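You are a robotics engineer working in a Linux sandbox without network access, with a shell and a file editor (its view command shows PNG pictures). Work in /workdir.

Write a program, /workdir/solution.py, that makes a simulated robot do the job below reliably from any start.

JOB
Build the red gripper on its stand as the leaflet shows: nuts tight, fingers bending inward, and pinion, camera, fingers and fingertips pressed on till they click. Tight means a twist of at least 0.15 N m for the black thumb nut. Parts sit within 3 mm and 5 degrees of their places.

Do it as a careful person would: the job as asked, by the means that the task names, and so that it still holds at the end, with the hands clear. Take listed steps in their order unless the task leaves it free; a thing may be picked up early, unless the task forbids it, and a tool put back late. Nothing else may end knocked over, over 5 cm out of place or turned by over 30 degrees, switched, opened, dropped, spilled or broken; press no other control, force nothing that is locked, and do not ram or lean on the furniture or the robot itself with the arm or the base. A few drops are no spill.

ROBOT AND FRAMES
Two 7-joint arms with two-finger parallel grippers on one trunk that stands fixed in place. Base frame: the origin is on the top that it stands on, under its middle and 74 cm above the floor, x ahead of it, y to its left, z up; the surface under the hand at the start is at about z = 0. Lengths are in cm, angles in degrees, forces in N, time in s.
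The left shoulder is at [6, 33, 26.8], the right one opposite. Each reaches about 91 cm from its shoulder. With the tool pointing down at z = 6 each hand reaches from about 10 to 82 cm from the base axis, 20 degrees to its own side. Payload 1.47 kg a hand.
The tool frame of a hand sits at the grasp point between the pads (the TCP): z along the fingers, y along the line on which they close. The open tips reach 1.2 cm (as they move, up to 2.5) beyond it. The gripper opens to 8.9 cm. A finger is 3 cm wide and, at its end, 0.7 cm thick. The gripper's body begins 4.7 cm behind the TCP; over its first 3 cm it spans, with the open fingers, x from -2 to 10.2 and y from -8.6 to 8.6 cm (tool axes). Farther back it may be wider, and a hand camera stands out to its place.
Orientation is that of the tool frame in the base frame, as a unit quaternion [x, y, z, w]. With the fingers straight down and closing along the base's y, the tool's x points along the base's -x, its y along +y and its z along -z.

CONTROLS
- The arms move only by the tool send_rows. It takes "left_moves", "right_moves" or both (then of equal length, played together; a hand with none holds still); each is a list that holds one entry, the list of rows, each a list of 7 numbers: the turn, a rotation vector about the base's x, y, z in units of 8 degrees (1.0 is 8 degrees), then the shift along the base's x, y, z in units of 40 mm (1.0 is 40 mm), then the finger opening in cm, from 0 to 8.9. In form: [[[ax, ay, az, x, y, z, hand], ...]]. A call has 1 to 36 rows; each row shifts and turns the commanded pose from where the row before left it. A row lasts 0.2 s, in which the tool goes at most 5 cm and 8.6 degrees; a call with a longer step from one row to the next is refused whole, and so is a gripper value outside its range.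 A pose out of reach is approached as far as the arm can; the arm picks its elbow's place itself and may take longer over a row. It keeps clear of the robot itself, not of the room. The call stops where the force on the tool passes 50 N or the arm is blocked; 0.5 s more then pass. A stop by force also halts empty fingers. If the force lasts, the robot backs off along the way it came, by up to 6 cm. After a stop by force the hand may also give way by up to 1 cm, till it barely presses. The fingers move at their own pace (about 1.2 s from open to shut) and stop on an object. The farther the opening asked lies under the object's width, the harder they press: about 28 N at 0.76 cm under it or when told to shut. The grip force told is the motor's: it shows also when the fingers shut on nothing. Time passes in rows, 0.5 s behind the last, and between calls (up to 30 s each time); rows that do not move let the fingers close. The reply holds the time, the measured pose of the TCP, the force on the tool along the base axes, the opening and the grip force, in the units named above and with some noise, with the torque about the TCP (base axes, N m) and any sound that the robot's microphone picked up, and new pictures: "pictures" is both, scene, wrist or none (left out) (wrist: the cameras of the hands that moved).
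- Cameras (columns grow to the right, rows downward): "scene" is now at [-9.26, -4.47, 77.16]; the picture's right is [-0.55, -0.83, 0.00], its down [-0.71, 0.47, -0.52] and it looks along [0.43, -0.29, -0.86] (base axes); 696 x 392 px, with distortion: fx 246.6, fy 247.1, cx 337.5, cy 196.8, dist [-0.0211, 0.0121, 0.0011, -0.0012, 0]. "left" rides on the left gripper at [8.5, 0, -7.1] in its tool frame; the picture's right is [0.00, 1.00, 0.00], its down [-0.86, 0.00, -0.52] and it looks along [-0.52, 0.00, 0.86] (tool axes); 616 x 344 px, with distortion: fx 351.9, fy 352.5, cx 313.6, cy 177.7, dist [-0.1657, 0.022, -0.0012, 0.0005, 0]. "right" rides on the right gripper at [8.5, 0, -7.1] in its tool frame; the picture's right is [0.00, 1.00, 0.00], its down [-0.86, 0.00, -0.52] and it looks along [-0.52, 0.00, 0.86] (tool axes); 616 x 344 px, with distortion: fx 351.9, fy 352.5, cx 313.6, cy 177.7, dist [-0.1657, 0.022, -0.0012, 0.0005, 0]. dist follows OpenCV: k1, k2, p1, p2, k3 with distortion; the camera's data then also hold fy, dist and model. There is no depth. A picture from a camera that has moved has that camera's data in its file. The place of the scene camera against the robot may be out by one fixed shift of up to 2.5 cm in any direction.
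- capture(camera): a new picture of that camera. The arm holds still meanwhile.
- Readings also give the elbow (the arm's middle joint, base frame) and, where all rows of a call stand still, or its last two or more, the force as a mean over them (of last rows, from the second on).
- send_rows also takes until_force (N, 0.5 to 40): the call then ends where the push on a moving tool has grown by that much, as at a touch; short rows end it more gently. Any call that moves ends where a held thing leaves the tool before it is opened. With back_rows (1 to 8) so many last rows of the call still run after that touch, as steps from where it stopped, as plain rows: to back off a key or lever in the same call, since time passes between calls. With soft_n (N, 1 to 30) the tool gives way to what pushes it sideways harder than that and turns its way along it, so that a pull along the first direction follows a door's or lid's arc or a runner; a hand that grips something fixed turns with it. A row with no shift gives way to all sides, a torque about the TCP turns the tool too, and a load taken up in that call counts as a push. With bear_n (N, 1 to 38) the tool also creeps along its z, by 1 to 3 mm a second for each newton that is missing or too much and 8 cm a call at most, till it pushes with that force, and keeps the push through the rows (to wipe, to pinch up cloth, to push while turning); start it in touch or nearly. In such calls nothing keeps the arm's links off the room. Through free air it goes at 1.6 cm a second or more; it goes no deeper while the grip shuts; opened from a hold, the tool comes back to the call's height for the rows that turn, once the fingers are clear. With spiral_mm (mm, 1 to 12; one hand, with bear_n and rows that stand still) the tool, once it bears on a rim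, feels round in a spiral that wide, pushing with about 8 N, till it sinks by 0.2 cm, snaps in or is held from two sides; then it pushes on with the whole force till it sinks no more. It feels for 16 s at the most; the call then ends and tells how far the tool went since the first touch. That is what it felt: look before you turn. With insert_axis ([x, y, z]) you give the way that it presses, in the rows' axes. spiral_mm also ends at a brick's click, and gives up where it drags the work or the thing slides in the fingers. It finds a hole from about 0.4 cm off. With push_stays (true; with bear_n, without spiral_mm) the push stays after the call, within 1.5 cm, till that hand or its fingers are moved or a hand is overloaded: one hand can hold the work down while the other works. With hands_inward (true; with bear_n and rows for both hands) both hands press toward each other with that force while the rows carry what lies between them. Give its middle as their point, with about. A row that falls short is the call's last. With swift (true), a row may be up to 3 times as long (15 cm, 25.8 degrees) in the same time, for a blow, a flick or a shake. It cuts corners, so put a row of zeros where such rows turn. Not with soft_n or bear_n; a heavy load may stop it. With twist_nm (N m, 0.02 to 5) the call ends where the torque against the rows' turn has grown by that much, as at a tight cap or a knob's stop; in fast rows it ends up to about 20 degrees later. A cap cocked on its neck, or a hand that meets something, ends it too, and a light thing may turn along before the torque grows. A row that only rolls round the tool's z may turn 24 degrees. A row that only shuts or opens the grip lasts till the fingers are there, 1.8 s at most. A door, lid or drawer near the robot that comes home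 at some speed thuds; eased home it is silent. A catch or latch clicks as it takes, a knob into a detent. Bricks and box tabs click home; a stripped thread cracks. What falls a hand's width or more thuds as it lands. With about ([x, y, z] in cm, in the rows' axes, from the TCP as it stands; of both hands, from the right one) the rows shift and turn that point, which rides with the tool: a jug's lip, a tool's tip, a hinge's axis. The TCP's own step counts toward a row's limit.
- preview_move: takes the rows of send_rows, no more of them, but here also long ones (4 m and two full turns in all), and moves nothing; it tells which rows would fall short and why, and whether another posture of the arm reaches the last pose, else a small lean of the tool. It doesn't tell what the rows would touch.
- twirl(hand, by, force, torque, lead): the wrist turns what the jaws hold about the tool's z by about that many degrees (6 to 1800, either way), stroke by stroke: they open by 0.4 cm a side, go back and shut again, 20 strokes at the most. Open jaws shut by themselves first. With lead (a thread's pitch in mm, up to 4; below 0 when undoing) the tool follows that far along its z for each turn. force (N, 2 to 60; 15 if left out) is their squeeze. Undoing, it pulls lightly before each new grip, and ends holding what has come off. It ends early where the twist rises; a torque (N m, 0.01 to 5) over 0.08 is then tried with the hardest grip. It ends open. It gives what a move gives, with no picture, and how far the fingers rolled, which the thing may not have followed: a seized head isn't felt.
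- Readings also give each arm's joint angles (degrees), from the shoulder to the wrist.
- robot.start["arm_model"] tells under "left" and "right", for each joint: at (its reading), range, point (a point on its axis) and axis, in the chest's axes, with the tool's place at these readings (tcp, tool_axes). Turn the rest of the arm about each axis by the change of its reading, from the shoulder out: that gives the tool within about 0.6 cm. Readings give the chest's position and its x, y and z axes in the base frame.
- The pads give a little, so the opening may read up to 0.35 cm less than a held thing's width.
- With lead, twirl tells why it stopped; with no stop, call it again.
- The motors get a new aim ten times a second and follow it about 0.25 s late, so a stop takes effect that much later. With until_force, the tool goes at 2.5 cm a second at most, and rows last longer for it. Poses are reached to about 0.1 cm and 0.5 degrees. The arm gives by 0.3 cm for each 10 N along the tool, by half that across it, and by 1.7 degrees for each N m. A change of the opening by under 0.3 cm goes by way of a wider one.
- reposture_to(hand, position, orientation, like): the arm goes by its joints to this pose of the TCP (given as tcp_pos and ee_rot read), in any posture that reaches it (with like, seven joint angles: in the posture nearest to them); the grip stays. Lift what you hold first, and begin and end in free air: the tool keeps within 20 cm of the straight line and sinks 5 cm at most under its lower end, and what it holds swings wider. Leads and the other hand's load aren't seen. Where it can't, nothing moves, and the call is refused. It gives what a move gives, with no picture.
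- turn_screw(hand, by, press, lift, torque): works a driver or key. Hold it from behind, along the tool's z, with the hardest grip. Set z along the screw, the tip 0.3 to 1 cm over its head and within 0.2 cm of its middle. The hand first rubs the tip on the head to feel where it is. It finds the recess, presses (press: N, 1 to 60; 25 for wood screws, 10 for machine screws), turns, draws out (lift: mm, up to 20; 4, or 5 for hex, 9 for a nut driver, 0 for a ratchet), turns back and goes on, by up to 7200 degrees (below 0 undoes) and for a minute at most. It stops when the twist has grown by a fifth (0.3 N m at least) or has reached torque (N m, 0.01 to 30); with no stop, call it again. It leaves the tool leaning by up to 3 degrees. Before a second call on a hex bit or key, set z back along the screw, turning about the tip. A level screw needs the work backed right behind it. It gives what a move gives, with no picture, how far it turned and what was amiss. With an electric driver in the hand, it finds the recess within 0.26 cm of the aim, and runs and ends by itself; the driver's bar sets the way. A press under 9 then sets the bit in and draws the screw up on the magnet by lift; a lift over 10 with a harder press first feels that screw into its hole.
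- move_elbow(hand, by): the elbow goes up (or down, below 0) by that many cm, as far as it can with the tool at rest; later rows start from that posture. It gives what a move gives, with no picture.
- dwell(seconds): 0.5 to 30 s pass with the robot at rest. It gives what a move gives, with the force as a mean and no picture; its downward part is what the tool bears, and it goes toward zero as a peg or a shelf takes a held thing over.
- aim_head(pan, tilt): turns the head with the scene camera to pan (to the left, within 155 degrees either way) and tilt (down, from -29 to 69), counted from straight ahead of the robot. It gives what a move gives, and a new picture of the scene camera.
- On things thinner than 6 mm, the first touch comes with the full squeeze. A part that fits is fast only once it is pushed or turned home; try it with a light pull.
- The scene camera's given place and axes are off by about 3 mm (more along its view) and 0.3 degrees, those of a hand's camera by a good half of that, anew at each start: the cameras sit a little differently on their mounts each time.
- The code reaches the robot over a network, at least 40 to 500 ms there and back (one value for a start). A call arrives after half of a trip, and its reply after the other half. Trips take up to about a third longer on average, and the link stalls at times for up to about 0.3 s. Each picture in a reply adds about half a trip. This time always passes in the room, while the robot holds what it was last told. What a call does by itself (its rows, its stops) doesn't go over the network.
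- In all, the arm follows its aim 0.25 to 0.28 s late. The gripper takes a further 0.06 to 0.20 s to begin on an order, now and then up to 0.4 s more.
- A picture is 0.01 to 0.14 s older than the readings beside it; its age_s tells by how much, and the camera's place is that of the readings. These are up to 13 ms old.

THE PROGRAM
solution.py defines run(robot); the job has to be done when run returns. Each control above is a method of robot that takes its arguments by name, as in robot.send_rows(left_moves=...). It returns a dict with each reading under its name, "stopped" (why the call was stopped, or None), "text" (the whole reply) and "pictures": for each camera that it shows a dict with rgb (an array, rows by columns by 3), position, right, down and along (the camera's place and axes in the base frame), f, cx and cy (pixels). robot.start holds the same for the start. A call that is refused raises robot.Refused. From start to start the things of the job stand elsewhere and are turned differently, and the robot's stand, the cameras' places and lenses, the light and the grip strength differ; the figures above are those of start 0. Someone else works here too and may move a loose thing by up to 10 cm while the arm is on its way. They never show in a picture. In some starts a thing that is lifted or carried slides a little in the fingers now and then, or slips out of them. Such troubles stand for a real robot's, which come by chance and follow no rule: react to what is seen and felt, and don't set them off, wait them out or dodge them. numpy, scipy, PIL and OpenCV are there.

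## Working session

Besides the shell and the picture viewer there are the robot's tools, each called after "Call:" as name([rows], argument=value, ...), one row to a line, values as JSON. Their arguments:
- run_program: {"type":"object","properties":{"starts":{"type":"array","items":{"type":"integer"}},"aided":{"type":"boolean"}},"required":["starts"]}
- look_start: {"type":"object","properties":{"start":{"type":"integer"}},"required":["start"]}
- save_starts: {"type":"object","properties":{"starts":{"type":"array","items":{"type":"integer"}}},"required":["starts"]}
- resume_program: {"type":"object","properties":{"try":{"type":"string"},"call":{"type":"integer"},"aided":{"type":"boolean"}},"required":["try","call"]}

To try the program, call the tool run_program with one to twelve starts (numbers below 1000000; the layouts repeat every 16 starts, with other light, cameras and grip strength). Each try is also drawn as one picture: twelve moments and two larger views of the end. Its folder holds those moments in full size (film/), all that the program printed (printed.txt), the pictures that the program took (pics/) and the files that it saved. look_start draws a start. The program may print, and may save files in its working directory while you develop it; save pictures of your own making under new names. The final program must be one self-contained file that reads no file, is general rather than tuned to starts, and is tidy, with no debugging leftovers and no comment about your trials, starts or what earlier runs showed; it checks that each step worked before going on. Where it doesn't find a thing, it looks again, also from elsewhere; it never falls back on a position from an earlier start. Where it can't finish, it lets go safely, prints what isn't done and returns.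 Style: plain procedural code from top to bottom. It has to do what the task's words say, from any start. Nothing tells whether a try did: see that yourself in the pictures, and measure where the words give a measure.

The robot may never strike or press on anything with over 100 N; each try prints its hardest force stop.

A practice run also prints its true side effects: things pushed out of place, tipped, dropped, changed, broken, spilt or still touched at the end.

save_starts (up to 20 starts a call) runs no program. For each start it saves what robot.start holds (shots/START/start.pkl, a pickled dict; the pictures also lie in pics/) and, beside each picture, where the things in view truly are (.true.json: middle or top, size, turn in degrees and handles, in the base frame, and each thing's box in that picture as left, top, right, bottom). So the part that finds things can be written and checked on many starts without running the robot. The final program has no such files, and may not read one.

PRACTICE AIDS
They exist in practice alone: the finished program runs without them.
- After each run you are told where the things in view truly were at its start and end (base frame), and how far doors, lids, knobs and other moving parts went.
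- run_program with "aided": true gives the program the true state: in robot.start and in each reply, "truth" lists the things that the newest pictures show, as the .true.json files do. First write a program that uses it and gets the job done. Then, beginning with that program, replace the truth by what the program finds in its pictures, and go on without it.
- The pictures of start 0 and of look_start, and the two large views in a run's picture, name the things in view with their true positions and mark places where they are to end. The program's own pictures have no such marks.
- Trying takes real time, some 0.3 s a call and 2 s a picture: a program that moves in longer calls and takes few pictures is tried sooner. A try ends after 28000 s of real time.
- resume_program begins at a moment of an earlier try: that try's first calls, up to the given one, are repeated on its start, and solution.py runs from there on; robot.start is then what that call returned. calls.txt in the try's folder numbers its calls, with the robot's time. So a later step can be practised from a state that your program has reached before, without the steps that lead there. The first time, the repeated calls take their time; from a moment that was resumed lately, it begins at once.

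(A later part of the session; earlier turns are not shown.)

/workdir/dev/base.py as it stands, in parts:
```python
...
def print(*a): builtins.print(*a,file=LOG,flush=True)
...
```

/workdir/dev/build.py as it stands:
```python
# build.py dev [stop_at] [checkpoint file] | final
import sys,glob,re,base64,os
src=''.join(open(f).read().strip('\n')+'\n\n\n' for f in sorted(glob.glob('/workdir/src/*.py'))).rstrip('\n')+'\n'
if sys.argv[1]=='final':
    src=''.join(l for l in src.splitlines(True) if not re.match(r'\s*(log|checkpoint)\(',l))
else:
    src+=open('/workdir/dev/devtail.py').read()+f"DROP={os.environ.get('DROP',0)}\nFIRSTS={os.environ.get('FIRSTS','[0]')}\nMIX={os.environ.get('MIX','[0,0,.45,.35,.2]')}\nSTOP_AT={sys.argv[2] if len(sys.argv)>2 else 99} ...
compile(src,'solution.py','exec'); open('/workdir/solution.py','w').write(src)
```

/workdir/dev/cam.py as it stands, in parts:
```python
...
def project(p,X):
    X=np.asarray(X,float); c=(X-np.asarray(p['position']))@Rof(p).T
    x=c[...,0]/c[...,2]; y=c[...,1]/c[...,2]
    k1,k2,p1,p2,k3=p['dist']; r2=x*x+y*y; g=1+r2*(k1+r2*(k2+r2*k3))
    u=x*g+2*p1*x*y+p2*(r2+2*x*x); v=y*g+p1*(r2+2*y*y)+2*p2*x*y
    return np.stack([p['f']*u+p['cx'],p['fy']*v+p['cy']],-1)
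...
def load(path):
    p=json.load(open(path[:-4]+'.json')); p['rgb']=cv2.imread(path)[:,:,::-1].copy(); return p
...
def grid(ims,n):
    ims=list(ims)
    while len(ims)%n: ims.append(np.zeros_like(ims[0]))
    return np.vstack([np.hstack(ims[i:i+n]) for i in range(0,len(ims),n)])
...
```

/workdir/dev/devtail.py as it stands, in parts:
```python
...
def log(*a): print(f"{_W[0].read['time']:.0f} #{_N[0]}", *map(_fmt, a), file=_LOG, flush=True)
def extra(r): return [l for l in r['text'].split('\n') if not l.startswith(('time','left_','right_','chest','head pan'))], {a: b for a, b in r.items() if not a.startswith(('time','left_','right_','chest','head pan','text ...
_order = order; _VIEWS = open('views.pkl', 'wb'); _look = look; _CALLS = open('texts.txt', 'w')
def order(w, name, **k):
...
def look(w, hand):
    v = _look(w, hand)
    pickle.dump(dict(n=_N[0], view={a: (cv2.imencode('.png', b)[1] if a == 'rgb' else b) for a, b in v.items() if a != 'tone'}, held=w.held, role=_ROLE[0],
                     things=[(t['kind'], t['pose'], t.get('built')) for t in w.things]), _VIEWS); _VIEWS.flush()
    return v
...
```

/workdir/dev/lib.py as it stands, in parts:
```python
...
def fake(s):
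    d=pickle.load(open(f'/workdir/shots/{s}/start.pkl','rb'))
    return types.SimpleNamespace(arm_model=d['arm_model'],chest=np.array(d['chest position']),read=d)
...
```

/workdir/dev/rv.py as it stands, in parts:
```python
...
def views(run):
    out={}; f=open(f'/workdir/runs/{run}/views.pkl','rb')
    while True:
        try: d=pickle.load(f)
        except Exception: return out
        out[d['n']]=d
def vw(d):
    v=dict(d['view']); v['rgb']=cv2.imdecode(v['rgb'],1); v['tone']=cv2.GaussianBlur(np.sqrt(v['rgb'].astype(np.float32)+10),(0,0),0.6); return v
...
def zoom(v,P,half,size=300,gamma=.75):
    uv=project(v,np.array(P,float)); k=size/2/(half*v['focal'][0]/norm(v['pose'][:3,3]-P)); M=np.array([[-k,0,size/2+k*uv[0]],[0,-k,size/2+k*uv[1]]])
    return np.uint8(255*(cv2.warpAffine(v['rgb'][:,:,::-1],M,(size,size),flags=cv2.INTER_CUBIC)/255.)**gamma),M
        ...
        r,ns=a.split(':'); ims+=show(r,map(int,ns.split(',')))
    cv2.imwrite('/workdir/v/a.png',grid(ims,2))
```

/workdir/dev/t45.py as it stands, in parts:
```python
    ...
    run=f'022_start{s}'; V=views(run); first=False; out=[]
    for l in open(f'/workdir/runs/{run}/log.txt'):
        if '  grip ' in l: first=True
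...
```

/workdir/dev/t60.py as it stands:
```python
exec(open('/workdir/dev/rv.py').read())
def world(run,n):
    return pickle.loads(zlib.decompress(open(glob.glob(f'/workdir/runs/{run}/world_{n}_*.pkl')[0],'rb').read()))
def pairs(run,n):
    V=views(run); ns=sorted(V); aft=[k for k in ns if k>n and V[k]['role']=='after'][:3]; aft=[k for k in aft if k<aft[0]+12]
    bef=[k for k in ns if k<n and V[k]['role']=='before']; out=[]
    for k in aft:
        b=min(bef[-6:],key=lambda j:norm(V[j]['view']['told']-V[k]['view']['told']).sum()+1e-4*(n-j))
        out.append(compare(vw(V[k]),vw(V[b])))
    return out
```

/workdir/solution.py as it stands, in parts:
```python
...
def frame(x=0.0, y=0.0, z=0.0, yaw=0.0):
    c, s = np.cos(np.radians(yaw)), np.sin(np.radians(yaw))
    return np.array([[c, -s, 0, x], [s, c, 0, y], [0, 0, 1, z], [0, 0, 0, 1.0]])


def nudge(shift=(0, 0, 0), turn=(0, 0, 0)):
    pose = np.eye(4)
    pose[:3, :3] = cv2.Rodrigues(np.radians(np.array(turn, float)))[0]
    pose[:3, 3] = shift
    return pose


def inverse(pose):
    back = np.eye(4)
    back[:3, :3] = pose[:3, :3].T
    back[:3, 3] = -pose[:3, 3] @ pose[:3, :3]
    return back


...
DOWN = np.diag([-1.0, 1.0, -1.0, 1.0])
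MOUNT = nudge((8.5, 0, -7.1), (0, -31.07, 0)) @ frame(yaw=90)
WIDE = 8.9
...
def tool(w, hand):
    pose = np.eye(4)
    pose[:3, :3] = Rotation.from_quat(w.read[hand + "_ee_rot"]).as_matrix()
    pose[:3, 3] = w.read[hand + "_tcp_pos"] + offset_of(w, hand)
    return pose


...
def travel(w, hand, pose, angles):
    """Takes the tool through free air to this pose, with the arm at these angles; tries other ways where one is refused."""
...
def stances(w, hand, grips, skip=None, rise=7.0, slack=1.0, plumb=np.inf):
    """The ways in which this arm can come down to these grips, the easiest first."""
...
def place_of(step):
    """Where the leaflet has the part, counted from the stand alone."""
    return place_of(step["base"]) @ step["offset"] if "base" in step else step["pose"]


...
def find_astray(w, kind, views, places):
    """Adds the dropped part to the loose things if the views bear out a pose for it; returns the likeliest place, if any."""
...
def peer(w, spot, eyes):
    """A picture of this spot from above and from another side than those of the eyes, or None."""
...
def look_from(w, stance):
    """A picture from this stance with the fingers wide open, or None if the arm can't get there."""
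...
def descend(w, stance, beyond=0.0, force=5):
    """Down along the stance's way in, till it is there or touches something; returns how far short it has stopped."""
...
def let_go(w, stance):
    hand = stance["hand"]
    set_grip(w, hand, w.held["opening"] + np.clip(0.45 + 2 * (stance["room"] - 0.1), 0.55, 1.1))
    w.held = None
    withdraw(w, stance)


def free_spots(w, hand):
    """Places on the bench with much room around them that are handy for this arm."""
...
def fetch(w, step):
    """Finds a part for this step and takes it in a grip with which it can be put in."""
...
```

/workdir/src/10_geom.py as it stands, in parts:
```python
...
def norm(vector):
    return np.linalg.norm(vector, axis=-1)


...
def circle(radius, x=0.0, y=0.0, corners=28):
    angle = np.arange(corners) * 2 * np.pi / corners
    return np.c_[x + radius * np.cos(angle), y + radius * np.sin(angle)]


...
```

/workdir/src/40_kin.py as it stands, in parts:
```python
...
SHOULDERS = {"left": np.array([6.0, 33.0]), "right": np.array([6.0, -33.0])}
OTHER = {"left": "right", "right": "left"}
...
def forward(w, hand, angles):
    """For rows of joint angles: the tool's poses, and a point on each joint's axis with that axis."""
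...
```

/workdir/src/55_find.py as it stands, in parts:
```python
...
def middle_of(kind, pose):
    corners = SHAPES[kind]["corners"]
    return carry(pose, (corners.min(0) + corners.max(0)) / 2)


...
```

```bash
cd /workdir; f(){ awk -v a=$2 -v b=$3 '$1>=a && $1<=b' runs/026_start$1/log.txt | grep -v "  stand\|  load\|REFUSED" | sed -E 's/([0-9]\.[0-9]{2})[0-9]/\1/g; s/ +/ /g' | cut -c1-140; }; echo == 4; f 4 1053 1180 | head -24; grep TRUTH runs/026_start4/texts.txt | grep -o "^[0-9]* \|{[^{}]*\(nut\|camera\)[^{}]*}" | tr -d '\n' | sed 's/\([0-9]\+\) {/\n\1 {/g' | awk '$1>=525' | grep -o "^[0-9]* \|{[^{}]*\[2[345]\.[0-9], 2[678][^{}]*}" | grep "{" | uniq | head -8; echo == 9; f 9 1284 1634 | head -64
```

```text
== 4
1053 #577 FORCED low nut [21.23 23.44 13.24]
1061 #580 sink 4 [-0.02 0.02 -0.53] (0.00 1.30 -0.40) (0.01 0.03 -0.01) False 
1061 #580 LOST nut [21.23 23.53 11.07]
1074 #588 astray? nut [24.83 27.87 2.15] [-0.50 -0.60 0.61] 1.03 0.32 2 24
1074 #588 fetch nut right [25.33 28.46] 51.99 1.30 (0 180 -15 0.45 0.70) [71 60 0 53 5 81 19] False 39.00 0.29
1091 #591 perched [0.04 0.01] 0.22
1091 #591 seen (([25.33 28.47] None None None))
1102 #592 down False [-0.06 0.02 0.00]
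1103 #593 grip 0.55 0.10 (-0.50 0.00 -0.50)
1117 #602 astray? nut [24.64 27.66 2.18] [ 0.02 0.02 -1. ] 1.04 0.34 2 20
1117 #602 fetch nut left [24.62 27.63] 178.26 1.30 (17 52) [ -2 -10 0 163 19 53 20] False 49.69 0.37
1144 #609 perched [0.08 0.12] 0.29
1144 #609 seen (([24.62 27.51] None None None))
1155 #610 down False [-0.07 -0.13 0.00]
1156 #611 grip 0.00 22.20 (0.20 -0.50 -0.90)
1179 #623 astray? nut [24.68 27.60 2.4 ] [ 0.22 0.46 -0.85] 0.91 0.33 2 20
1179 #623 fetch nut left [24.46 27.14] 148.84 1.30 (35 122) [ 1 1 0 154 13 59 35] False 48.80 0.18
== 9
1284 #684 astray? finger [ 16.21 -38.72 1.12] [ 0.54 -0.82 0.14] 1.16 0.44 2 30
1284 #684 fetch finger right [ 14.64 -36.33] 81.66 1.30 (0 197) [-43 -11 0 170 10 57 5] False 24.29 0.21
1302 #688 perched [ 0.02 -0.06] 0.82
1302 #688 seen (([ 14.70 -36.35] None None None))
1310 #689 down False [-0.02 -0.08 -0.02]
1311 #690 grip 2.20 25.30 (0.00 0.50 0.80)
1330 #702 astray? finger [ 16.26 -38.74 1.14] [ 0.51 -0.84 0.14] 1.10 0.44 2 30
1330 #702 fetch finger right [ 14.78 -36.29] 81.65 1.30 (0 180 -30 0.90 0.70) [-42 -22 0 175 10 56 9] False 26.62 0.39
1345 #705 perched [-0.00 -0.05] 0.87
1345 #705 seen (([ 14.81 -36.42 ] None None None))
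1352 #706 down False [0.02 0.04 5.43]
1364 #714 astray? finger [ 16.27 -38.82 1.12 ] [ 0.50 -0.85 0.13] 1.03 0.45 2 30
1364 #714 fetch finger right [ 14.80 -36.36] 81.99 1.30 (0 197) [-45 -11 0 170 11 57 5] False 27.90 0.25
1380 #718 perched [-0.01 -0.01] 0.80
1380 #718 seen (([ 14.74 -36.30] None None None))
1387 #719 down False [-0.03 0.01 -0.04]
1389 #720 grip 2.23 25.10 (0.00 -0.30 0.40)
1407 #732 astray? finger [ 16.5 -38.54 1.42] [ 0.54 -0.83 0.12] 0.98 0.43 2 30
1407 #732 fetch fingertip right [ 18.95 -35.20] 0.00 1.25 (1 0 -30 0 0) [-75 -29 45 176 45 62 5] False 45.02 0.46
1424 #735 seen (([ 18.96 -35.20] 0.84 0.90 0.00))
1431 #736 down False [-0.10 -0.02 -0.01]
1432 #737 grip 2.13 24.80 (0.10 1.30 0.70)
1435 #739 set down fingertip [ 38. -16. 0.] 0.00 [ 21 22 0 124 12 63 14] -4.17 25.04
1458 #744 down True [-0.06 0.01 -0.02]
1461 #746 fetch finger right [ 14.71 -36.33] 82.68 1.30 (0 36) [-43 -13 0 169 10 61 6] False 34.17 0.46
1468 #749 perched [-0.04 -0.09] 0.40
1468 #749 seen (([ 14.67 -36.44] None None None))
1477 #751 down False [ 0.19 -0.21 0.34]
1492 #760 astray? finger [ 16.26 -38.75 1.14] [ 0.54 -0.82 0.15] 0.97 0.46 2 30
1492 #760 fetch finger right [ 14.69 -36.36] 81.24 1.30 (0 180 -30 0.90 0) [-41 -20 0 175 10 54 8] False 29.59 0.43
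1507 #763 perched [-0.00 -0.04] 0.85
1507 #763 seen (([ 14.71 -36.45 ] None None None))
1512 #764 down False [0.02 0.10 7.24]
1524 #772 astray? finger [ 16.48 -38.61 1.32] [ 0.53 -0.84 0.09] 0.92 0.43 2 30
1524 #772 fetch finger right [ 14.72 -36.37] 84.48 1.30 (0 60) [-74 -40 45 178 37 65 -10] False 32.80 1.03
1538 #775 perched [-0.01 -0.04] 0.39
1538 #775 seen (([ 14.68 -36.41] None None None))
1546 #776 down False [ 0.03 -0.01 0.04]
1548 #777 grip 2.20 24.60 (-0.70 0.00 0.60)
1555 #779 set down finger [20.14 -5.74 0. ] 0.00 [ 26 24 0 138 49 71 -164] -2.70 -15.11
1561 #782 SLID False [ 0.09 -0. -0.24 0. 11.66 -0. ] 0.30
1568 #783 down True [ 0.03 -0.08 -0.18]
1571 #785 fetch finger right [20.14 -5.74] 0.00 1.30 (0 0 0 0 0) [ 63 -4 0 162 0 22 3] True 6.99 4.00
1578 #789 seen (([20.18 -5.89] 0.82 0.66 0.00))
1578 #789 fetch finger right [ 23.89 -64.33] 0.00 1.07 (0 0 0 0 0) [-60 4 0 152 0 24 31] True 5.75 4.00
1583 #792 seen (([ 23.91 -64.33] 0.90 0.68 0.00))
1588 #793 down False [ 0.08 0.04 -0.03]
1589 #794 grip 2.21 24.70 (0.30 0.70 0.60)
1591 #796 bring [ 29.35 -34.38 15.92] [ -3 -42 0 171 0 50 -95] 2.82 0.54
1596 #799 built slider [-0.08 -0.03 -0. 0.03] 0.73
1602 #802 sink 4 [0.05 0.03 0.01] (-0.10 -0.30 -0.20) (-0.01 0.05 0.01) True heard: snap
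1602 #802 astray [-0. 0.18 0. ] (-0.10 -0.30 -0.20)
1604 #803 astray [-0. 0.05 0. ] (-1.40 -0.20 0.30)
1607 #806 built finger [0.00 0.02 0. 1.09] 0.64
1607 #806 fastened True True
1607 #806 === STEP 17 finger cpu 279.80
1607 #806 fetch finger right [20.18 -5.89] 0.00 1.08 (0 0 0 0 0) [ 62 -5 0 162 0 22 92] True 6.82 4.00
1620 #816 seen (([20.20 -5.88] 0.89 0.75 0.00))
1626 #817 down False [-0.00 -0.01 0.00]
1627 #818 grip 2.19 24.60 (0.30 -0.40 0.10)
1629 #820 bring [ 29.25 -41.72 19.80] [-21 -37 0 169 0 48 70] 2.64 0.52
1634 #823 FORCED aside finger [ 27.95 -42.63 20.84]
```

```bash
cd /workdir; cat > dev/tr.py <<'EOF'
# tr.py run name [from to]: true places of a thing as they change
import sys,ast
run,name=sys.argv[1:3]; a,b=map(int,sys.argv[3:5]) if len(sys.argv)>3 else (0,1e9); seen=set()
for l in open(f'/workdir/runs/{run}/texts.txt'):
    p=l.split(' ',2)
    if len(p)>2 and p[1]=='TRUTH' and a<=int(p[0])<=b:
        for t in ast.literal_eval(p[2]):
            k=(t['name'],tuple(round(c*2)/2 for c in t['centre']),t.get('tilt'))
            if name in t['name'] and k not in seen: seen.add(k); print(p[0],t['name'],t['centre'],'yaw',t['yaw'],'tilt',t.get('tilt'),t.get('foot_top_z'))
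EOF
python3 dev/tr.py 026_start4 nut 560 720; python3 dev/tr.py 026_start4 camera; grep -E "^69[12] " runs/026_start9/texts.txt | sed 's/left_[^|]*|//g' | cut -c1-900; python3 dev/tr.py 026_start1 fingertip 740 1050;  python3 dev/tr.py 026_start1 deck 280 340; python3 dev/tr.py 026_start3 camera 600 800; python3 dev/tr.py 026_start9 camera 560 700
```

```text
561 black thumb nut [27.4, 23.2, 9.9] yaw 86.0 tilt 0 [8.9, 10.9]
561 black thumb nut [27.4, 10.8, 9.9] yaw 47.0 tilt 0 [8.9, 10.9]
561 black thumb nut [30.5, -18.1, 1.0] yaw -66.0 tilt 90 [-0.3, 2.3]
561 black thumb nut [18.3, -13.7, 1.0] yaw 125.0 tilt 0 [0.0, 2.0]
570 black thumb nut [21.0, 23.2, 14.1] yaw -60.0 tilt 0 [13.1, 15.1]
575 black thumb nut [21.0, 23.4, 14.0] yaw -60.0 tilt 1 [13.0, 15.1]
577 black thumb nut [21.2, 23.3, 11.1] yaw -60.0 tilt 1 [10.1, 12.2]
584 black thumb nut [15.4, 51.8, 1.0] yaw 126.0 tilt 90 [0.0, 2.0]
691 TRUTH [{'name': 'servo motor', 'centre': [29.3, -36.9, 4.9], 'size': [4.0, 2.2, 5.0], 'yaw': -90.0, 'tilt': 0, 'foot_top_z': [2.4, 7.4]}, {'name': 'motor driver', 'centre': [29.3, -41.6, 4.0], 'size': [1.2, 3.4, 3.2], 'yaw': 90.0, 'tilt': 0, 'foot_top_z': [2.4, 5.6]}, {'name': 'spacer sleeve', 'centre': [32.4, -44.3, 4.9], 'size': [1.4, 1.4, 2.2], 'yaw': 142.0, 'tilt': 0, 'foot_top_z': [3.8, 6.0]}, {'name': 'spacer sleeve', 'centre': [26.2, -31.8, 4.9], 'size': [1.4, 1.4, 2.2], 'yaw': -157.0, 'tilt': 0, 'foot_top_z': [3.8, 6.0]}, {'name': 'spacer sleeve', 'centre': [32.4, -31.8, 4.9], 'size': [1.4, 1.4, 2.2], 'yaw': -118.0, 'tilt': 0, 'foot_top_z': [3.8, 6.0]}, {'name': 'spacer sleeve', 'centre': [26.2, -44.2, 4.9], 'size': [1.4, 1.4, 2.2], 'yaw': -15.0, 'tilt': 0, 'foot_top_z': [3.8, 6.0]}, {'name': 'guide deck', 'centre': [29.3, -38.0, 6.8], 'size': [14.0, 7.8, 1.6], 'yaw': -90.0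, 
692 send_rows {'until_force': 15} time: 1313.3 |         right_tcp_pos: [15.98, -38.31, 4.36] | right_ee_rot: [0.835, -0.451, -0.275, -0.154] | right_wrist_force: [-0.4, 0.3, 0.0] | right_torque: [-0.03, 0.0, -0.02] | right_gripper_width: 2.2 | right_grasp_force: 25.2 | right_joint angles: [-44.0, -14.5, 0.7, 169.7, 9.8, 61.1, 5.8] | right_elbow: [4.26, -31.43, 56.84] | right hand out of reach, approached as far as the arm can: row 7 (row 7: the arm would meet the robot's body; short by 0.3 cm and 0.0 degrees) | right joints allow a turn about the tool's z of: [0.0, -50.0] | chest position: [-0.01, -0.0, 26.8] | chest axes: [[1.0, 0.0, 0.0], [0.0, 1.0, 0.0], [0.0, 0.0, 1.0]] | head pan, tilt: [-0.1, 62.0]
741 rubber fingertip [16.7, 13.5, 1.0] yaw -179.0 tilt 0 [0.0, 2.0]
782 rubber fingertip [29.2, 14.4, 17.9] yaw -90.0 tilt 0 [16.9, 18.9]
784 rubber fingertip [29.2, 14.4, 15.7] yaw -90.0 tilt 0 [14.7, 16.7]
789 rubber fingertip [29.2, 14.4, 13.9] yaw -90.0 tilt 0 [12.9, 14.9]
849 rubber fingertip [29.3, 14.4, 13.9] yaw -90.0 tilt 0 [12.9, 14.9]
942 rubber fingertip [29.3, 14.2, 13.9] yaw -90.0 tilt 0 [12.9, 14.9]
290 guide deck [29.3, 12.0, 6.8] yaw -90.0 tilt 0 [6.0, 7.6]
304 guide deck [20.0, -12.0, 11.4] yaw 153.0 tilt 86 [4.2, 18.6]
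317 guide deck [7.1, -12.7, 0.8] yaw -178.0 tilt 0 [0.0, 1.6]
338 guide deck [29.3, 11.9, 13.0] yaw -90.0 tilt 0 [12.1, 13.8]
340 guide deck [29.3, 12.1, 10.8] yaw -90.0 tilt 0 [10.0, 11.6]
563 palm camera [27.1, -10.5, 0.8] yaw 135.0 tilt 0 [0.0, 1.5]
617 palm camera [32.8, -14.5, 5.4] yaw 36.0 tilt 80 [3.9, 6.9]
624 palm camera [30.6, -10.1, 1.1] yaw 34.0 tilt 90 [-0.4, 2.6]
633 palm camera [33.2, -17.7, 7.2] yaw -137.0 tilt 2 [6.4, 8.0]
639 palm camera [29.9, -18.0, 0.8] yaw -139.0 tilt 0 [0.0, 1.5]
667 palm camera [29.3, -38.1, 9.2] yaw 88.0 tilt 0 [8.4, 9.9]
```

```bash
cd /workdir; sed -n '/^def markings/,/^def name_blob/p' src/55_find.py; python3 - <<'EOF'
s=open('/workdir/dev/devtail.py').read()
s=s.replace("_VIEWS = open('views.pkl', 'wb')","_VIEWS = [open('views.pkl', 'wb')]").replace("_VIEWS); _VIEWS.flush()","_VIEWS[0]); _VIEWS[0].flush()\n    if _VIEWS[0].tell() > 30e6: _VIEWS[0] = open(f'views{_N[0]}.pkl', 'wb')")
open('/workdir/dev/devtail.py','w').write(s)
s=open('/workdir/dev/rv.py').read()
s=s.replace("""    out={}; f=open(f'/workdir/runs/{run}/views.pkl','rb')
    while True:
        try: d=pickle.load(f)
        except Exception: return out
        out[d['n']]=d
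""","""    out={}
    for name in glob.glob(f'/workdir/runs/{run}/views*.pkl'):
        f=open(name,'rb')
        while True:
            try: d=pickle.load(f)
            except Exception: break
            out[d['n']]=d
    return out
""")
open('/workdir/dev/rv.py','w').write(s)
EOF
cat > dev/exp_tip.py <<'EOF'
def build(w, steps):
    for number, lean in ((18, 55), (19, -35), (15, 55)):
        step = steps[number]; w.before = [None, None]
        for s in steps: s.setdefault('pose', place_of(s))
        if not fetch(w, step): continue
        hand, kind = w.held['hand'], step['kind']
        grips = [dict(pose=frame(*spot[:2], 5, yaw) @ DOWN @ nudge(turn=(0, lean, 0)), width=w.held['width'], cost=-score) for spot, score in free_spots(w, hand) for yaw in range(0, 360, 30)]
        st = stances(w, hand, grips, rise=3)[0]
        travel(w, hand, st['top'], st['top_angles']); descend(w, st); place = (tool(w, hand) @ w.held['in_hand'])[:3, 3] * [1, 1, 0]
        let_go(w, st); w.hints.append((kind, place)); w.dropped.add(kind); vs = []
        for k in range(3):
            vs.append(peer(w, place, [v['pose'][:3, 3] for v in vs]))
        guess = find_astray(w, kind, vs, [place]); log('guess', guess)
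        w.things[-1]['score'] = 0
        for slope in (50,):
            for yaw in range(0, 360, 45):
                eye = frame(*guess, yaw) @ DOWN @ nudge(turn=(0, 31 - slope, 0)) @ nudge(-MOUNT[:3, 3]) @ MOUNT @ frame(z=-22)
                op = stances(w, hand, [dict(pose=eye @ inverse(MOUNT), width=WIDE, cost=0)], rise=0, slack=0)
                log('side', yaw, len(op))
                if op: look_from(w, op[0])
    raise SystemExit
EOF
python3 dev/build.py dev; cat dev/exp_tip.py >> solution.py
```

```text
def markings(flat, kind, pose):
    """Above 0 where the picture shows the marks that set this part apart from others of its size, below 0 where not."""
    view, eye = flat["view"], flat["view"]["pose"][:3, 3]
    light = lambda points: sample(view["light"], project(view, carry(pose, points)))
    tinted = lambda tint, points: on_map(flat, flat["tints"][tint], shadow_of(carry(pose, points), eye)).mean()
    if pose[2, 2] < 0.99:
        return 0.0
    steps = [(np.median(light(first)) - np.median(light(second)), low, high) for first, second, low, high in CONTRASTS.get(kind, ())]
    if kind == "sleeve" and tinted("grey", ring(0.5, 2.19)) < 0.5:
        return -0.6
    if steps:
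        return 0.2 * (kind == "camera") - sum(min(0.6, 4 * max(0, low - step, step - high)) for step, low, high in steps)
    if kind == "pinion":
        teeth = np.abs(np.fft.rfft(light(loop(circle(0.96, corners=96), 0.86))))[16:25].max() / 48
        return min(0.25, 3 * teeth - 0.1)
    if kind == "driver":
        fins = np.abs(np.fft.rfft(light(np.linspace([0, -1.6, 3.16], [0, 1.6, 3.16], 48))))[7:10].max() / 24
        sides = max(tinted("green", np.linspace([x, -1.4, 1.2], [x, 1.4, 1.2], 9)) for x in (-0.58, 0.58))
        return min(0.25, 3 * fins + 0.7 * sides - 0.2) - tinted("green", np.linspace([0, -1.4, 3.16], [0, 1.4, 3.16], 9))
    if kind == "servo":
        return -0.3 * (tinted("dark", loop(rectangle(-1.5, 0, -0.7, 0.7), 3.36)) < 1)
    return 0.0


def name_blob(flat, blob, kinds, tipped):
```

Call:
run_program(starts=[0,2], aided=true)

```text
start 0: the program ran to its end; ended at 290 s after 149 calls; force stops 0; side effects: none; picture: runs/027_start0/film.png
truly, at the start (base frame, cm): servo motor middle [19.5, -9.5, 2.5], turned -153.0 degrees; motor driver middle [21.5, -25.8, 1.6], turned 85.0 degrees; spacer sleeve middle [9.6, -46.5, 1.1], turned 87.0 degrees; spacer sleeve middle [37.4, -14.5, 1.1], turned -113.0 degrees; spacer sleeve middle [17.0, -25.0, 1.1], turned 29.0 degrees; spacer sleeve middle [22.5, -42.8, 1.1], turned 40.0 degrees; guide deck middle [36.5, -24.6, 0.8], turned -79.0 degrees; slotted cover middle [29.6, -90.4, 0.7], turned -5.0 degrees; toothed slider middle [21.9, -31.7, 1.6], turned 37.0 degrees; toothed slider middle [43.5, -71.9, 1.6], turned 148.0 degrees; black thumb nut middle [36.0, -55.4, 1.0], turned -125.0 degrees; black thumb nut middle [19.8, -72.2, 1.0], turned 57.0 degrees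; black thumb nut middle [39.0, -40.5, 1.0], turned 45.0 degrees; black thumb nut middle [10.4, -42.2, 1.0], turned -1.0 degrees; brass pinion middle [31.1, -7.0, 0.5], turned 81.0 degrees; gripper finger middle [20.4, -57.9, 2.9], turned -70.0 degrees
truly, at the end (base frame, cm): servo motor middle [19.5, -9.5, 2.5], turned -153.0 degrees; motor driver middle [21.5, -25.8, 1.6], turned 85.0 degrees; spacer sleeve middle [37.4, -14.5, 1.1], turned -113.0 degrees; spacer sleeve middle [17.0, -25.0, 1.1], turned 29.0 degrees; guide deck middle [36.5, -24.6, 0.8], turned -79.0 degrees; slotted cover middle [29.6, -90.4, 0.7], turned -5.0 degrees; toothed slider middle [21.9, -31.7, 1.6], turned 37.0 degrees; toothed slider middle [43.5, -71.9, 1.6], turned 148.0 degrees; black thumb nut middle [19.8, -72.2, 1.0], turned 57.0 degrees; black thumb nut middle [39.0, -40.5, 1.0], turned 45.0 degrees; brass pinion middle [31.1, -7.0, 0.5], turned 81.0 degrees; rubber fingertip middle [5.8, -56.4, 1.1], turned 98.0 degrees; gripper finger middle [13.6, -69.4, 2.9], turned -13.0 degrees; rubber fingertip middle [31.5, -67.1, 1.0], turned 124.0 degrees; palm camera middle [13.9, -80.5, 0.8], turned -151.0 degrees; folded orange t-shirt middle [-18.5, 75.0, 3.1], turned 1.0 degrees

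start 2: the program ran to its end; ended at 325 s after 166 calls; force stops 0; side effects: none; picture: runs/027_start2/film.png
truly, at the start (base frame, cm): servo motor middle [41.0, 7.0, 2.5], turned -159.0 degrees; motor driver middle [53.9, 37.5, 1.6], turned -63.0 degrees; spacer sleeve middle [24.4, 21.8, 1.1], turned -92.0 degrees; spacer sleeve middle [19.4, 11.1, 1.1], turned -27.0 degrees; spacer sleeve middle [15.2, 24.3, 1.1], turned 101.0 degrees; spacer sleeve middle [29.6, 25.2, 1.1], turned 125.0 degrees; guide deck middle [40.5, 21.8, 0.8], turned -79.0 degrees; slotted cover middle [36.1, -6.4, 0.7], turned -70.0 degrees; toothed slider middle [20.9, 34.0, 1.6], turned -60.0 degrees; toothed slider middle [15.4, 1.9, 1.6], turned -150.0 degrees; black thumb nut middle [14.4, 8.7, 1.0], turned 172.0 degrees; black thumb nut middle [31.2, -22.2, 1.0], turned 93.0 degrees; black thumb nut middle [24.3, -17.3, 1.0], turned -20.0 degrees; black thumb nut middle [22.9, -4.8, 1.0], turned 102.0 degrees; brass pinion middle [32.3, 44.5, 0.5], turned -173.0 degrees; gripper finger middle [10.0, -12.7, 2.9], turned -160.0 degrees
truly, at the end (base frame, cm): servo motor middle [41.0, 7.0, 2.5], turned -159.0 degrees; motor driver middle [53.9, 37.5, 1.6], turned -63.0 degrees; spacer sleeve middle [24.4, 21.8, 1.1], turned -92.0 degrees; spacer sleeve middle [19.4, 11.1, 1.1], turned -27.0 degrees; spacer sleeve middle [15.2, 24.3, 1.1], turned 101.0 degrees; spacer sleeve middle [29.6, 25.2, 1.1], turned 125.0 degrees; guide deck middle [40.5, 21.8, 0.8], turned -79.0 degrees; slotted cover middle [36.1, -6.4, 0.7], turned -70.0 degrees; toothed slider middle [20.9, 34.0, 1.6], turned -60.0 degrees; toothed slider middle [15.4, 1.9, 1.6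], turned -150.0 degrees; black thumb nut middle [14.4, 8.7, 1.0], turned 172.0 degrees; black thumb nut middle [31.2, -22.2, 1.0], turned 93.0 degrees; black thumb nut middle [24.3, -17.3, 1.0], turned -20.0 degrees; black thumb nut middle [22.9, -4.8, 1.0], turned 102.0 degrees; brass pinion middle [32.3, 44.5, 0.5], turned -173.0 degrees; gripper finger middle [10.0, -12.7, 2.9], turned -160.0 degrees
```

```bash
cd /workdir; grep -hE "astray|guess|Trace|Error" runs/027_start[02]/log.txt | cut -c1-150; cat > /tmp/t.py <<'EOF'
exec(open('/workdir/dev/t60.py').read())
ims=[]
for run in ('027_start0','027_start2'):
    V=views(run); L=[l for l in open(f'/workdir/runs/{run}/log.txt') if 'guess' in l]
    for l in L:
        n=int(l.split()[1][1:]); P=np.array(l[l.index('[')+1:l.index(']')].split(),float)
        ns=[k for k in sorted(V) if k<=n][-2:]+[k for k in sorted(V) if k>n][:8]; row=[]
        for k in ns:
            v=vw(V[k]); uv=project(v,P)
            if abs(uv[0]-308)<120 and abs(uv[1]-172)<100: im=zoom(v,P,2.2,140,.5)[0]; cv2.putText(im,str(k),(2,12),0,.4,(0,0,255),1); row.append(im)
        ims+=(row+[np.zeros((140,140,3),np.uint8)]*10)[:10]
cv2.imwrite('/workdir/v/a.png',grid(ims,10))
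EOF
python3 /tmp/t.py
```

```text
126 #59   astray? fingertip [ 31.529 -67.028   0.988] [-0.01 -0.01  1.  ] 1.382 0.532 3 17
126 #59 guess [ 31.529 -67.028   0.988]
196 #96   astray? fingertip [  5.869 -56.404   1.06 ] [-0.988 -0.151  0.011] 1.269 0.526 3 17
196 #96 guess [  5.869 -56.404   1.06 ]
261 #133   astray? camera [ 13.933 -80.423   0.787] [ 0.009  0.01  -1.   ] 1.413 0.551 3 30
261 #133 guess [ 13.933 -80.423   0.787]
142 #60   astray? fingertip [12.781 59.391  0.968] [ 0.009 -0.004 -1.   ] 1.367 0.547 3 12
142 #60 guess [12.781 59.391  0.968]
223 #102   astray? fingertip [30.172 36.045  1.018] [-0.008  0.012 -1.   ] 1.290 0.517 3 20
223 #102 guess [30.172 36.045  1.018]
295 #143   astray? camera [ 2.036 68.887  0.65 ] [-0.004 -0.002 -1.   ] 1.391 0.574 3 28
295 #143 guess [ 2.036 68.887  0.65 ]
```

View /workdir/v/a.png

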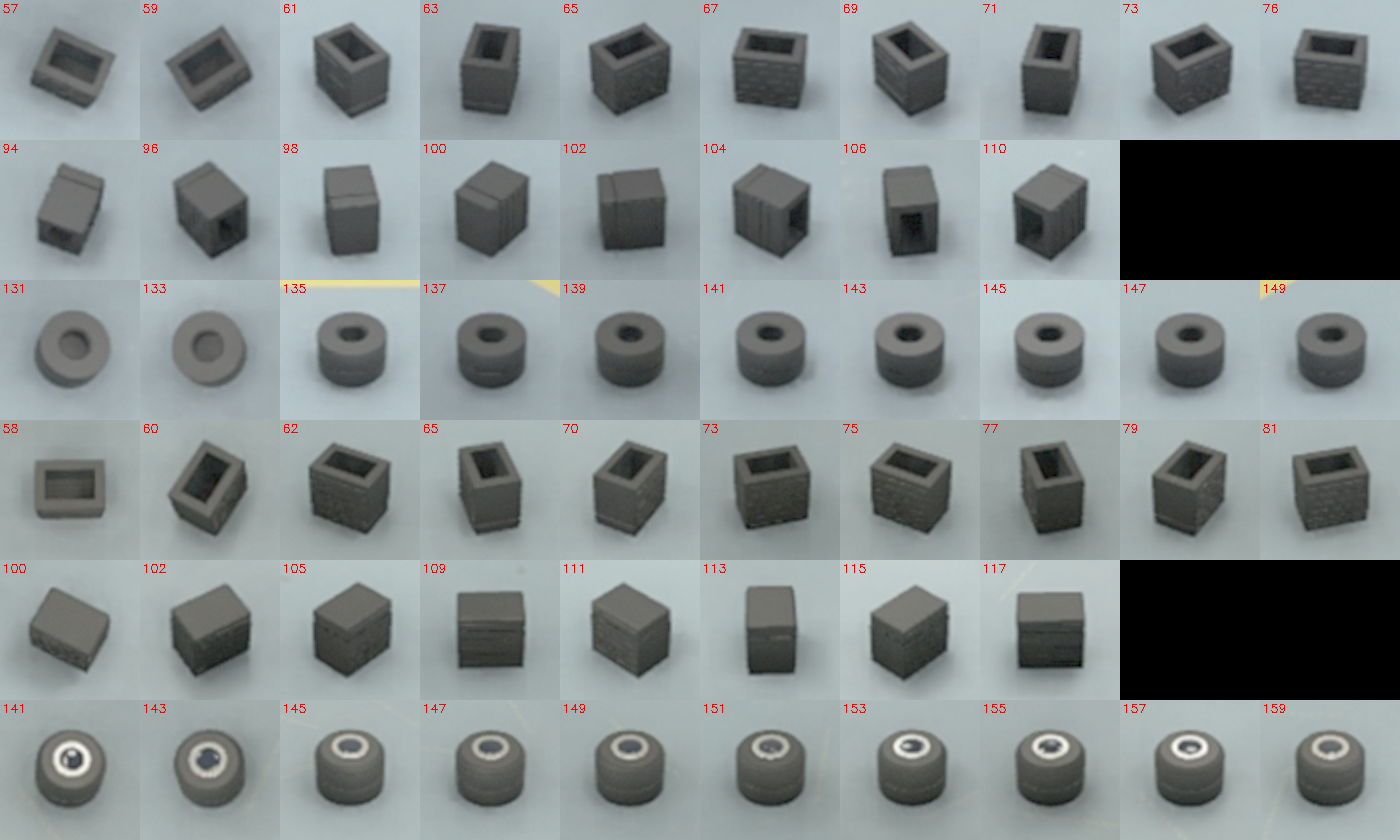

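```bash
cd /workdir; grep -c REFUSED runs/02[2356]_start*/log.txt | grep -v ":0" | tr '\n' ' '; echo; grep -h "no way" runs/02[2356]_start*/log.txt | sed -E 's/ +/ /g' | cut -d' ' -f3- | sort | uniq | head -30; sed -n '/^def shades/,/^def /p' src/*.py; sed -n '/^def stand_drift/,/^def on_map/p' src/55_find.py; sed -n '/^def clear_sight/,/^def /p' src/*.py; sed -n '/^def middle_of/,/^def /p' src/55_find.py
```

```text
runs/022_start16/log.txt:3 runs/022_start17/log.txt:12 runs/022_start18/log.txt:20 runs/022_start19/log.txt:33 runs/022_start20/log.txt:7 runs/022_start21/log.txt:19 runs/022_start22/log.txt:16 runs/022_start24/log.txt:10 runs/022_start25/log.txt:5 runs/022_start27/log.txt:6 runs/022_start31/log.txt:2 runs/023_start26/log.txt:2 runs/023_start28/log.txt:14 runs/023_start29/log.txt:15 runs/023_start32/log.txt:3 runs/023_start33/log.txt:13 runs/023_start34/log.txt:21 runs/023_start35/log.txt:64 runs/023_start36/log.txt:6 runs/023_start37/log.txt:12 runs/023_start47/log.txt:17 runs/025_start49/log.txt:13 runs/025_start51/log.txt:15 runs/026_start1/log.txt:52 runs/026_start3/log.txt:48 runs/026_start4/log.txt:12 runs/026_start5/log.txt:1 runs/026_start9/log.txt:5 
REFUSED reposture_to it found no way there; nothing moved
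no way left [ -55 -6 30 163 -134 -46 -151] [ 47 -41 0 166 -14 59 115] 0
no way left [ -55 -6 30 163 -134 -46 -151] [ 47 -48 0 172 -16 55 86] 0
no way left [ 36 -27 -24 158 120 -21 138] [ 47 -21 0 149 0 52 137] 3
no way left [ 37 -1 3 120 0 62 -24] [ 55 61 45 60 -55 106 -24] 3
no way left [ 38 -28 -25 158 119 -22 139] [ 46 -21 0 149 0 52 137] 3
no way left [ 43 0 20 102 0 78 -41] [ 43 38 45 95 -30 60 -167] 3
no way left [ 44 39 32 67 -29 82 -54] [ 58 62 45 48 -39 81 -54] 3
no way left [ 45 -4 -4 106 0 78 -24] [ 55 61 45 60 -55 106 -24] 3
no way left [ 45 10 2 90 0 80 -113] [ 76 23 0 93 15 69 -113] 3
no way left [ 46 -2 -5 120 0 61 -24] [ 55 61 45 60 -55 106 -24] 3
no way left [ 46 38 2 49 -1 93 -71] [ 76 58 0 31 0 91 -71] 3
no way left [ 49 30 23 83 -20 72 -47] [ 58 61 45 47 -39 83 -47] 3
no way left [ 52 19 1 78 0 83 -100] [ 69 43 0 61 18 78 -100] 3
no way left [ 55 28 4 75 -2 76 -70] [ 76 58 0 31 0 91 -71] 3
no way left [ 59 18 3 87 -1 75 -109] [ 75 21 0 85 15 79 -110] 3
no way left [ 59 22 -1 94 -11 76 -30] [ 76 46 0 73 -20 84 -38] 3
no way left [ 59 22 0 85 -11 85 -30] [ 76 46 0 73 -20 84 -38] 3
no way left [ 62 -1 22 129 -4 61 42] [ 57 22 45 118 -7 59 42] 3
no way left [ 62 29 -2 62 1 88 -43] [ 58 61 45 47 -39 83 -43] 3
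no way left [ 64 0 16 102 0 78 84] [79 24 0 87 0 70 84] 3
no way left [ 64 29 2 63 -1 88 -75] [ 76 53 0 56 0 70 -76] 3
no way left [ 65 3 10 115 -1 62 -37] [ 76 46 0 73 -20 84 -38] 3
no way left [ 66 0 9 101 0 78 -37] [ 76 46 0 73 -20 84 -38] 3
no way left [ 67 -1 22 129 -4 62 38] [ 57 23 45 117 -9 60 39] 3
no way left [ 67 40 3 61 -2 80 -108] [ 76 53 0 56 0 70 -76] 3
no way left [ 68 0 3 102 0 78 -160] [ 70 47 0 62 6 57 157] 3
no way left [ 69 2 1 115 0 63 -161] [ 70 48 0 60 6 57 157] 3
no way left [ 69 41 -1 51 1 87 -76] [ 76 53 0 56 0 70 -76] 3
no way left [ 70 -11 23 127 -4 82 34] [ 62 34 45 105 -9 78 34] 1
def shades(rgb, blur):
    """Brightness and two colour differences, all as logarithms."""
    red, green, blue = np.moveaxis(np.log(cv2.GaussianBlur(rgb.astype(np.float32), (0, 0), blur) + 8), -1, 0)
    return np.dstack([(red + green + blue) / 3, blue - red, green - (red + blue) / 2])


def find_bench(w):
def stand_drift(w, view):
    """The small shift between the stand's known place and where this view shows it."""
    if clear_sight(w, view, carry(w.stand["pose"], STAND["solids"][0][1])).sum() < 2:
        return np.eye(4)
    pose, support = fit_standing([view], STAND, w.stand["pose"], built_blockers(w, w.stand), (0.2, 0.2, 0.2), (4, 2, 1.5))
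    return pose @ inverse(w.stand["pose"]) if support > 0.4 else np.eye(4)


def on_map(flat, layer, points):
def clear_sight(w, view, points):
    """Which of these points the view shows, not hidden by the fingers, the robot or the leaflets."""
    local = carry(inverse(view["pose"]), points)
    shown = in_picture(view, pixels(view, local), 12) & (local[:, 2] > 3) & (np.abs(local[:, :2]).max(1) < 1.3 * local[:, 2])
    for planes, pose in view["blockers"]:
        back = inverse(pose)
        shown[shown] = ~hidden(planes, carry(back, local[shown]), back[:3, 3], 0.5)
    shown[shown] = ~hidden([thing["planes"] for thing in w.fixed], points[shown], view["pose"][:3, 3], 0.5)
    return shown


def viewpoints(w, hand, height, turns):
def middle_of(kind, pose):
    corners = SHAPES[kind]["corners"]
    return carry(pose, (corners.min(0) + corners.max(0)) / 2)


def sure_outlines(kind, pose, eye):
```

```bash
cd /workdir; cat > /tmp/t.py <<'EOF'
exec(open('/workdir/dev/t60.py').read())
ims=[]
for run in ('027_start0','027_start2','026_start14'):
    V=views(run); row=[]
    for k in sorted(V):
        d=V[k]; v=vw(d)
        for kind,p,b in d['things']:
            if kind=='driver':
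                P=middle_of(kind,p); uv=project(v,P); e=v['pose'][:3,3]-P
                if 40<uv[0]<570 and 40<uv[1]<230 and norm(e)<34 and e[2]/norm(e)<.9 and len(row)<7: row.append(zoom(v,P,2.8,190,.6)[0])
    ims+=(row+[np.zeros((190,190,3),np.uint8)]*7)[:7]
cv2.imwrite('/workdir/v/a.png',grid(ims,7))
EOF
python3 /tmp/t.py
```

```text
(no output)
```

View /workdir/v/a.png

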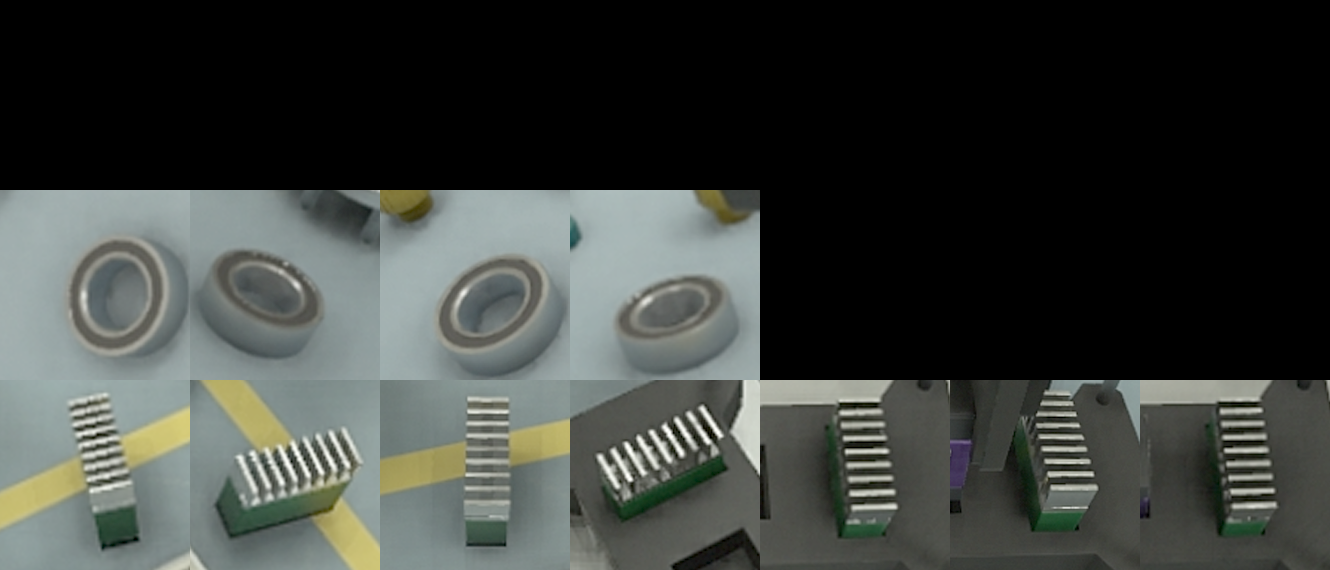

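```bash
cd /workdir; cat > /tmp/t.py <<'EOF'
exec(open('/workdir/dev/t60.py').read())
import re
w=fake(1); print(w.arm_model['left']['range'],w.arm_model['right']['range'])
A={'left':set(),'right':set()}
for f in glob.glob('/workdir/runs/02[0-9]_start*/texts.txt'):
    for l in open(f):
        m=dict(re.findall(r'(left|right)_joint angles: \[([^\]]*)\]',l))
        if len(m)==2:
            q={h:tuple(int(float(x)) for x in m[h].split(',')) for h in m}
            for h in q:
                if q[h][0]>55: A[h].add(q[h][:4]+(q[OTHER[h]][0],))
import matplotlib; matplotlib.use('Agg'); import matplotlib.pyplot as P
fig,ax=P.subplots(1,2,figsize=(12,5))
for a,h in zip(ax,A):
    Q=np.array(list(A[h])); print(h,len(Q),Q.max(0),Q.min(0)); e=[]
    for q in Q: e.append(forward(w,h,np.array([[*q[:4],0,60,0.]]))[1][0,5])
    e=np.array(e); a.scatter(Q[:,0],Q[:,1],c=Q[:,3],s=8); a.set_title(h)
for f in glob.glob('/workdir/runs/02[2356]_start*/log.txt'):
    for l in open(f):
        m=re.search(r'no way (\w+) \[.*\] \[(.*)\] 3',l)
        if m: q=np.array(m[2].split(),float); ax[int(m[1]=='right')].plot(q[0],q[1],'rx')
P.savefig('/workdir/v/a.png',dpi=70)
EOF
python3 /tmp/t.py
```

```text
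[[-175.0, 175.0], [-116.0, 118.0], [-175.0, 175.0], [-3.0, 181.0], [-175.0, 175.0], [-95.0, 178.0], [-175.0, 175.0]] [[-175.0, 175.0], [-116.0, 118.0], [-175.0, 175.0], [-3.0, 181.0], [-175.0, 175.0], [-95.0, 178.0], [-175.0, 175.0]]Traceback (most recent call last):
  File "/tmp/t.py", line 12, in <module>
    import matplotlib; matplotlib.use('Agg'); import matplotlib.pyplot as P
    ^^^^^^^^^^^^^^^^^
ModuleNotFoundError: No module named 'matplotlib'
```

```bash
cd /workdir; cat > /tmp/t.py <<'EOF'
exec(open('/workdir/dev/t60.py').read())
import re
w=fake(1)
A={'left':set(),'right':set()}
for f in glob.glob('/workdir/runs/02[0-9]_start*/texts.txt'):
    for l in open(f):
        m=dict(re.findall(r'(left|right)_joint angles: \[([^\]]*)\]',l))
        if len(m)==2:
            q={h:tuple(int(float(x)) for x in m[h].split(',')) for h in m}
            for h in q:
                if q[h][0]>45: A[h].add(q[h])
ims=[]
R={'left':[],'right':[]}
for f in glob.glob('/workdir/runs/02[2356]_start*/log.txt'):
    for l in open(f):
        m=re.search(r'no way (\w+) \[.*\] \[(.*)\] 3',l)
        if m: R[m[1]].append(np.array(m[2].split(),float))
for h in A:
    im=np.full((420,560,3),255,np.uint8); px=lambda p:(int(280-p[1]*6),int(400-p[0]*6-60))
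    for Q,c,r in ((np.array(list(A[h]),float),(200,120,0),1),(np.array(R[h]).reshape(-1,7),(0,0,255),3)):
        if not len(Q): continue
        pts=forward(w,h,Q)[1]
        for p in pts: cv2.circle(im,px(p[5]),r,c,-1)
        if r==3:
            for q,p in zip(Q,pts): print(h,q,p[3].round(),p[5].round(),forward(w,h,q[None])[0][0,:3,3].round()) if False else 0
    for s in SHOULDERS.values(): cv2.circle(im,px(s),30,(0,0,0),1)
    cv2.circle(im,px((0,0)),30,(0,0,0),1); ims.append(im)
cv2.imwrite('/workdir/v/a.png',grid(ims,2))
Q=np.unique(np.array(R['left']),axis=0); T,pts=forward(w,'left',Q)[:2]
for q,p,t in list(zip(Q,pts,T))[::2]: print(q,p[3].round(),p[5].round(),t[:3,3].round())
EOF
python3 /tmp/t.py
```

```text
[  43.   38.   45.   95.  -30.   60. -167.] [19. 16. 48.] [ 18. -17.  36.] [ 17. -25.  12.]
[ 47. -21.   0. 149.   0.  52. 137.] [ 2. 37. 56.] [24. 14. 41.] [29.  8. 16.]
[ 57.  22.  45. 118.  -7.  59.  42.] [11. 19. 53.] [  1. -10.  35.] [ -4. -11.  10.]
[ 58.  61.  45.  47. -39.  83. -47.] [17.  8. 38.] [ 23. -27.  40.] [ 23. -35.  15.]
[ 58.  62.  45.  48. -39.  81. -54.] [17.  8. 37.] [ 22. -27.  38.] [ 22. -35.  13.]
[  69.   43.    0.   61.   18.   78. -100.] [15. 11. 45.] [ 27. -22.  44.] [ 23. -31.  20.]
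[ 70.  48.   0.  60.   6.  57. 157.] [15.  9. 43.] [ 27. -24.  39.] [ 30. -37.  18.]
[  76.   23.    0.   93.   15.   69. -113.] [10. 17. 52.] [ 18. -16.  44.] [ 14. -23.  19.]
[ 76.  53.   0.  56.   0.  70. -76.] [12.  7. 40.] [ 21. -27.  36.] [ 23. -34.  12.]
[ 78.   5.   0. 117.   3.  43.  -8.] [ 8. 25. 56.] [15. -7. 44.] [ 17. -21.  22.]
[ 78.  13.   0. 118.   3.  34.  -9.] [ 8. 22. 54.] [15. -9. 38.] [ 17. -22.  16.]
[ 78.  29.   0. 100.   0.  51.  63.] [10. 15. 50.] [ 16. -16.  34.] [ 18. -24.  10.]
[79. 24.  0. 87.  0. 70. 84.] [ 9. 17. 51.] [ 16. -18.  46.] [ 17. -25.  22.]
[ 93.  13.   0. 103.  -5.  81. 164.] [ 5. 21. 54.] [  4. -13.  46.] [  6. -13.  20.]
```

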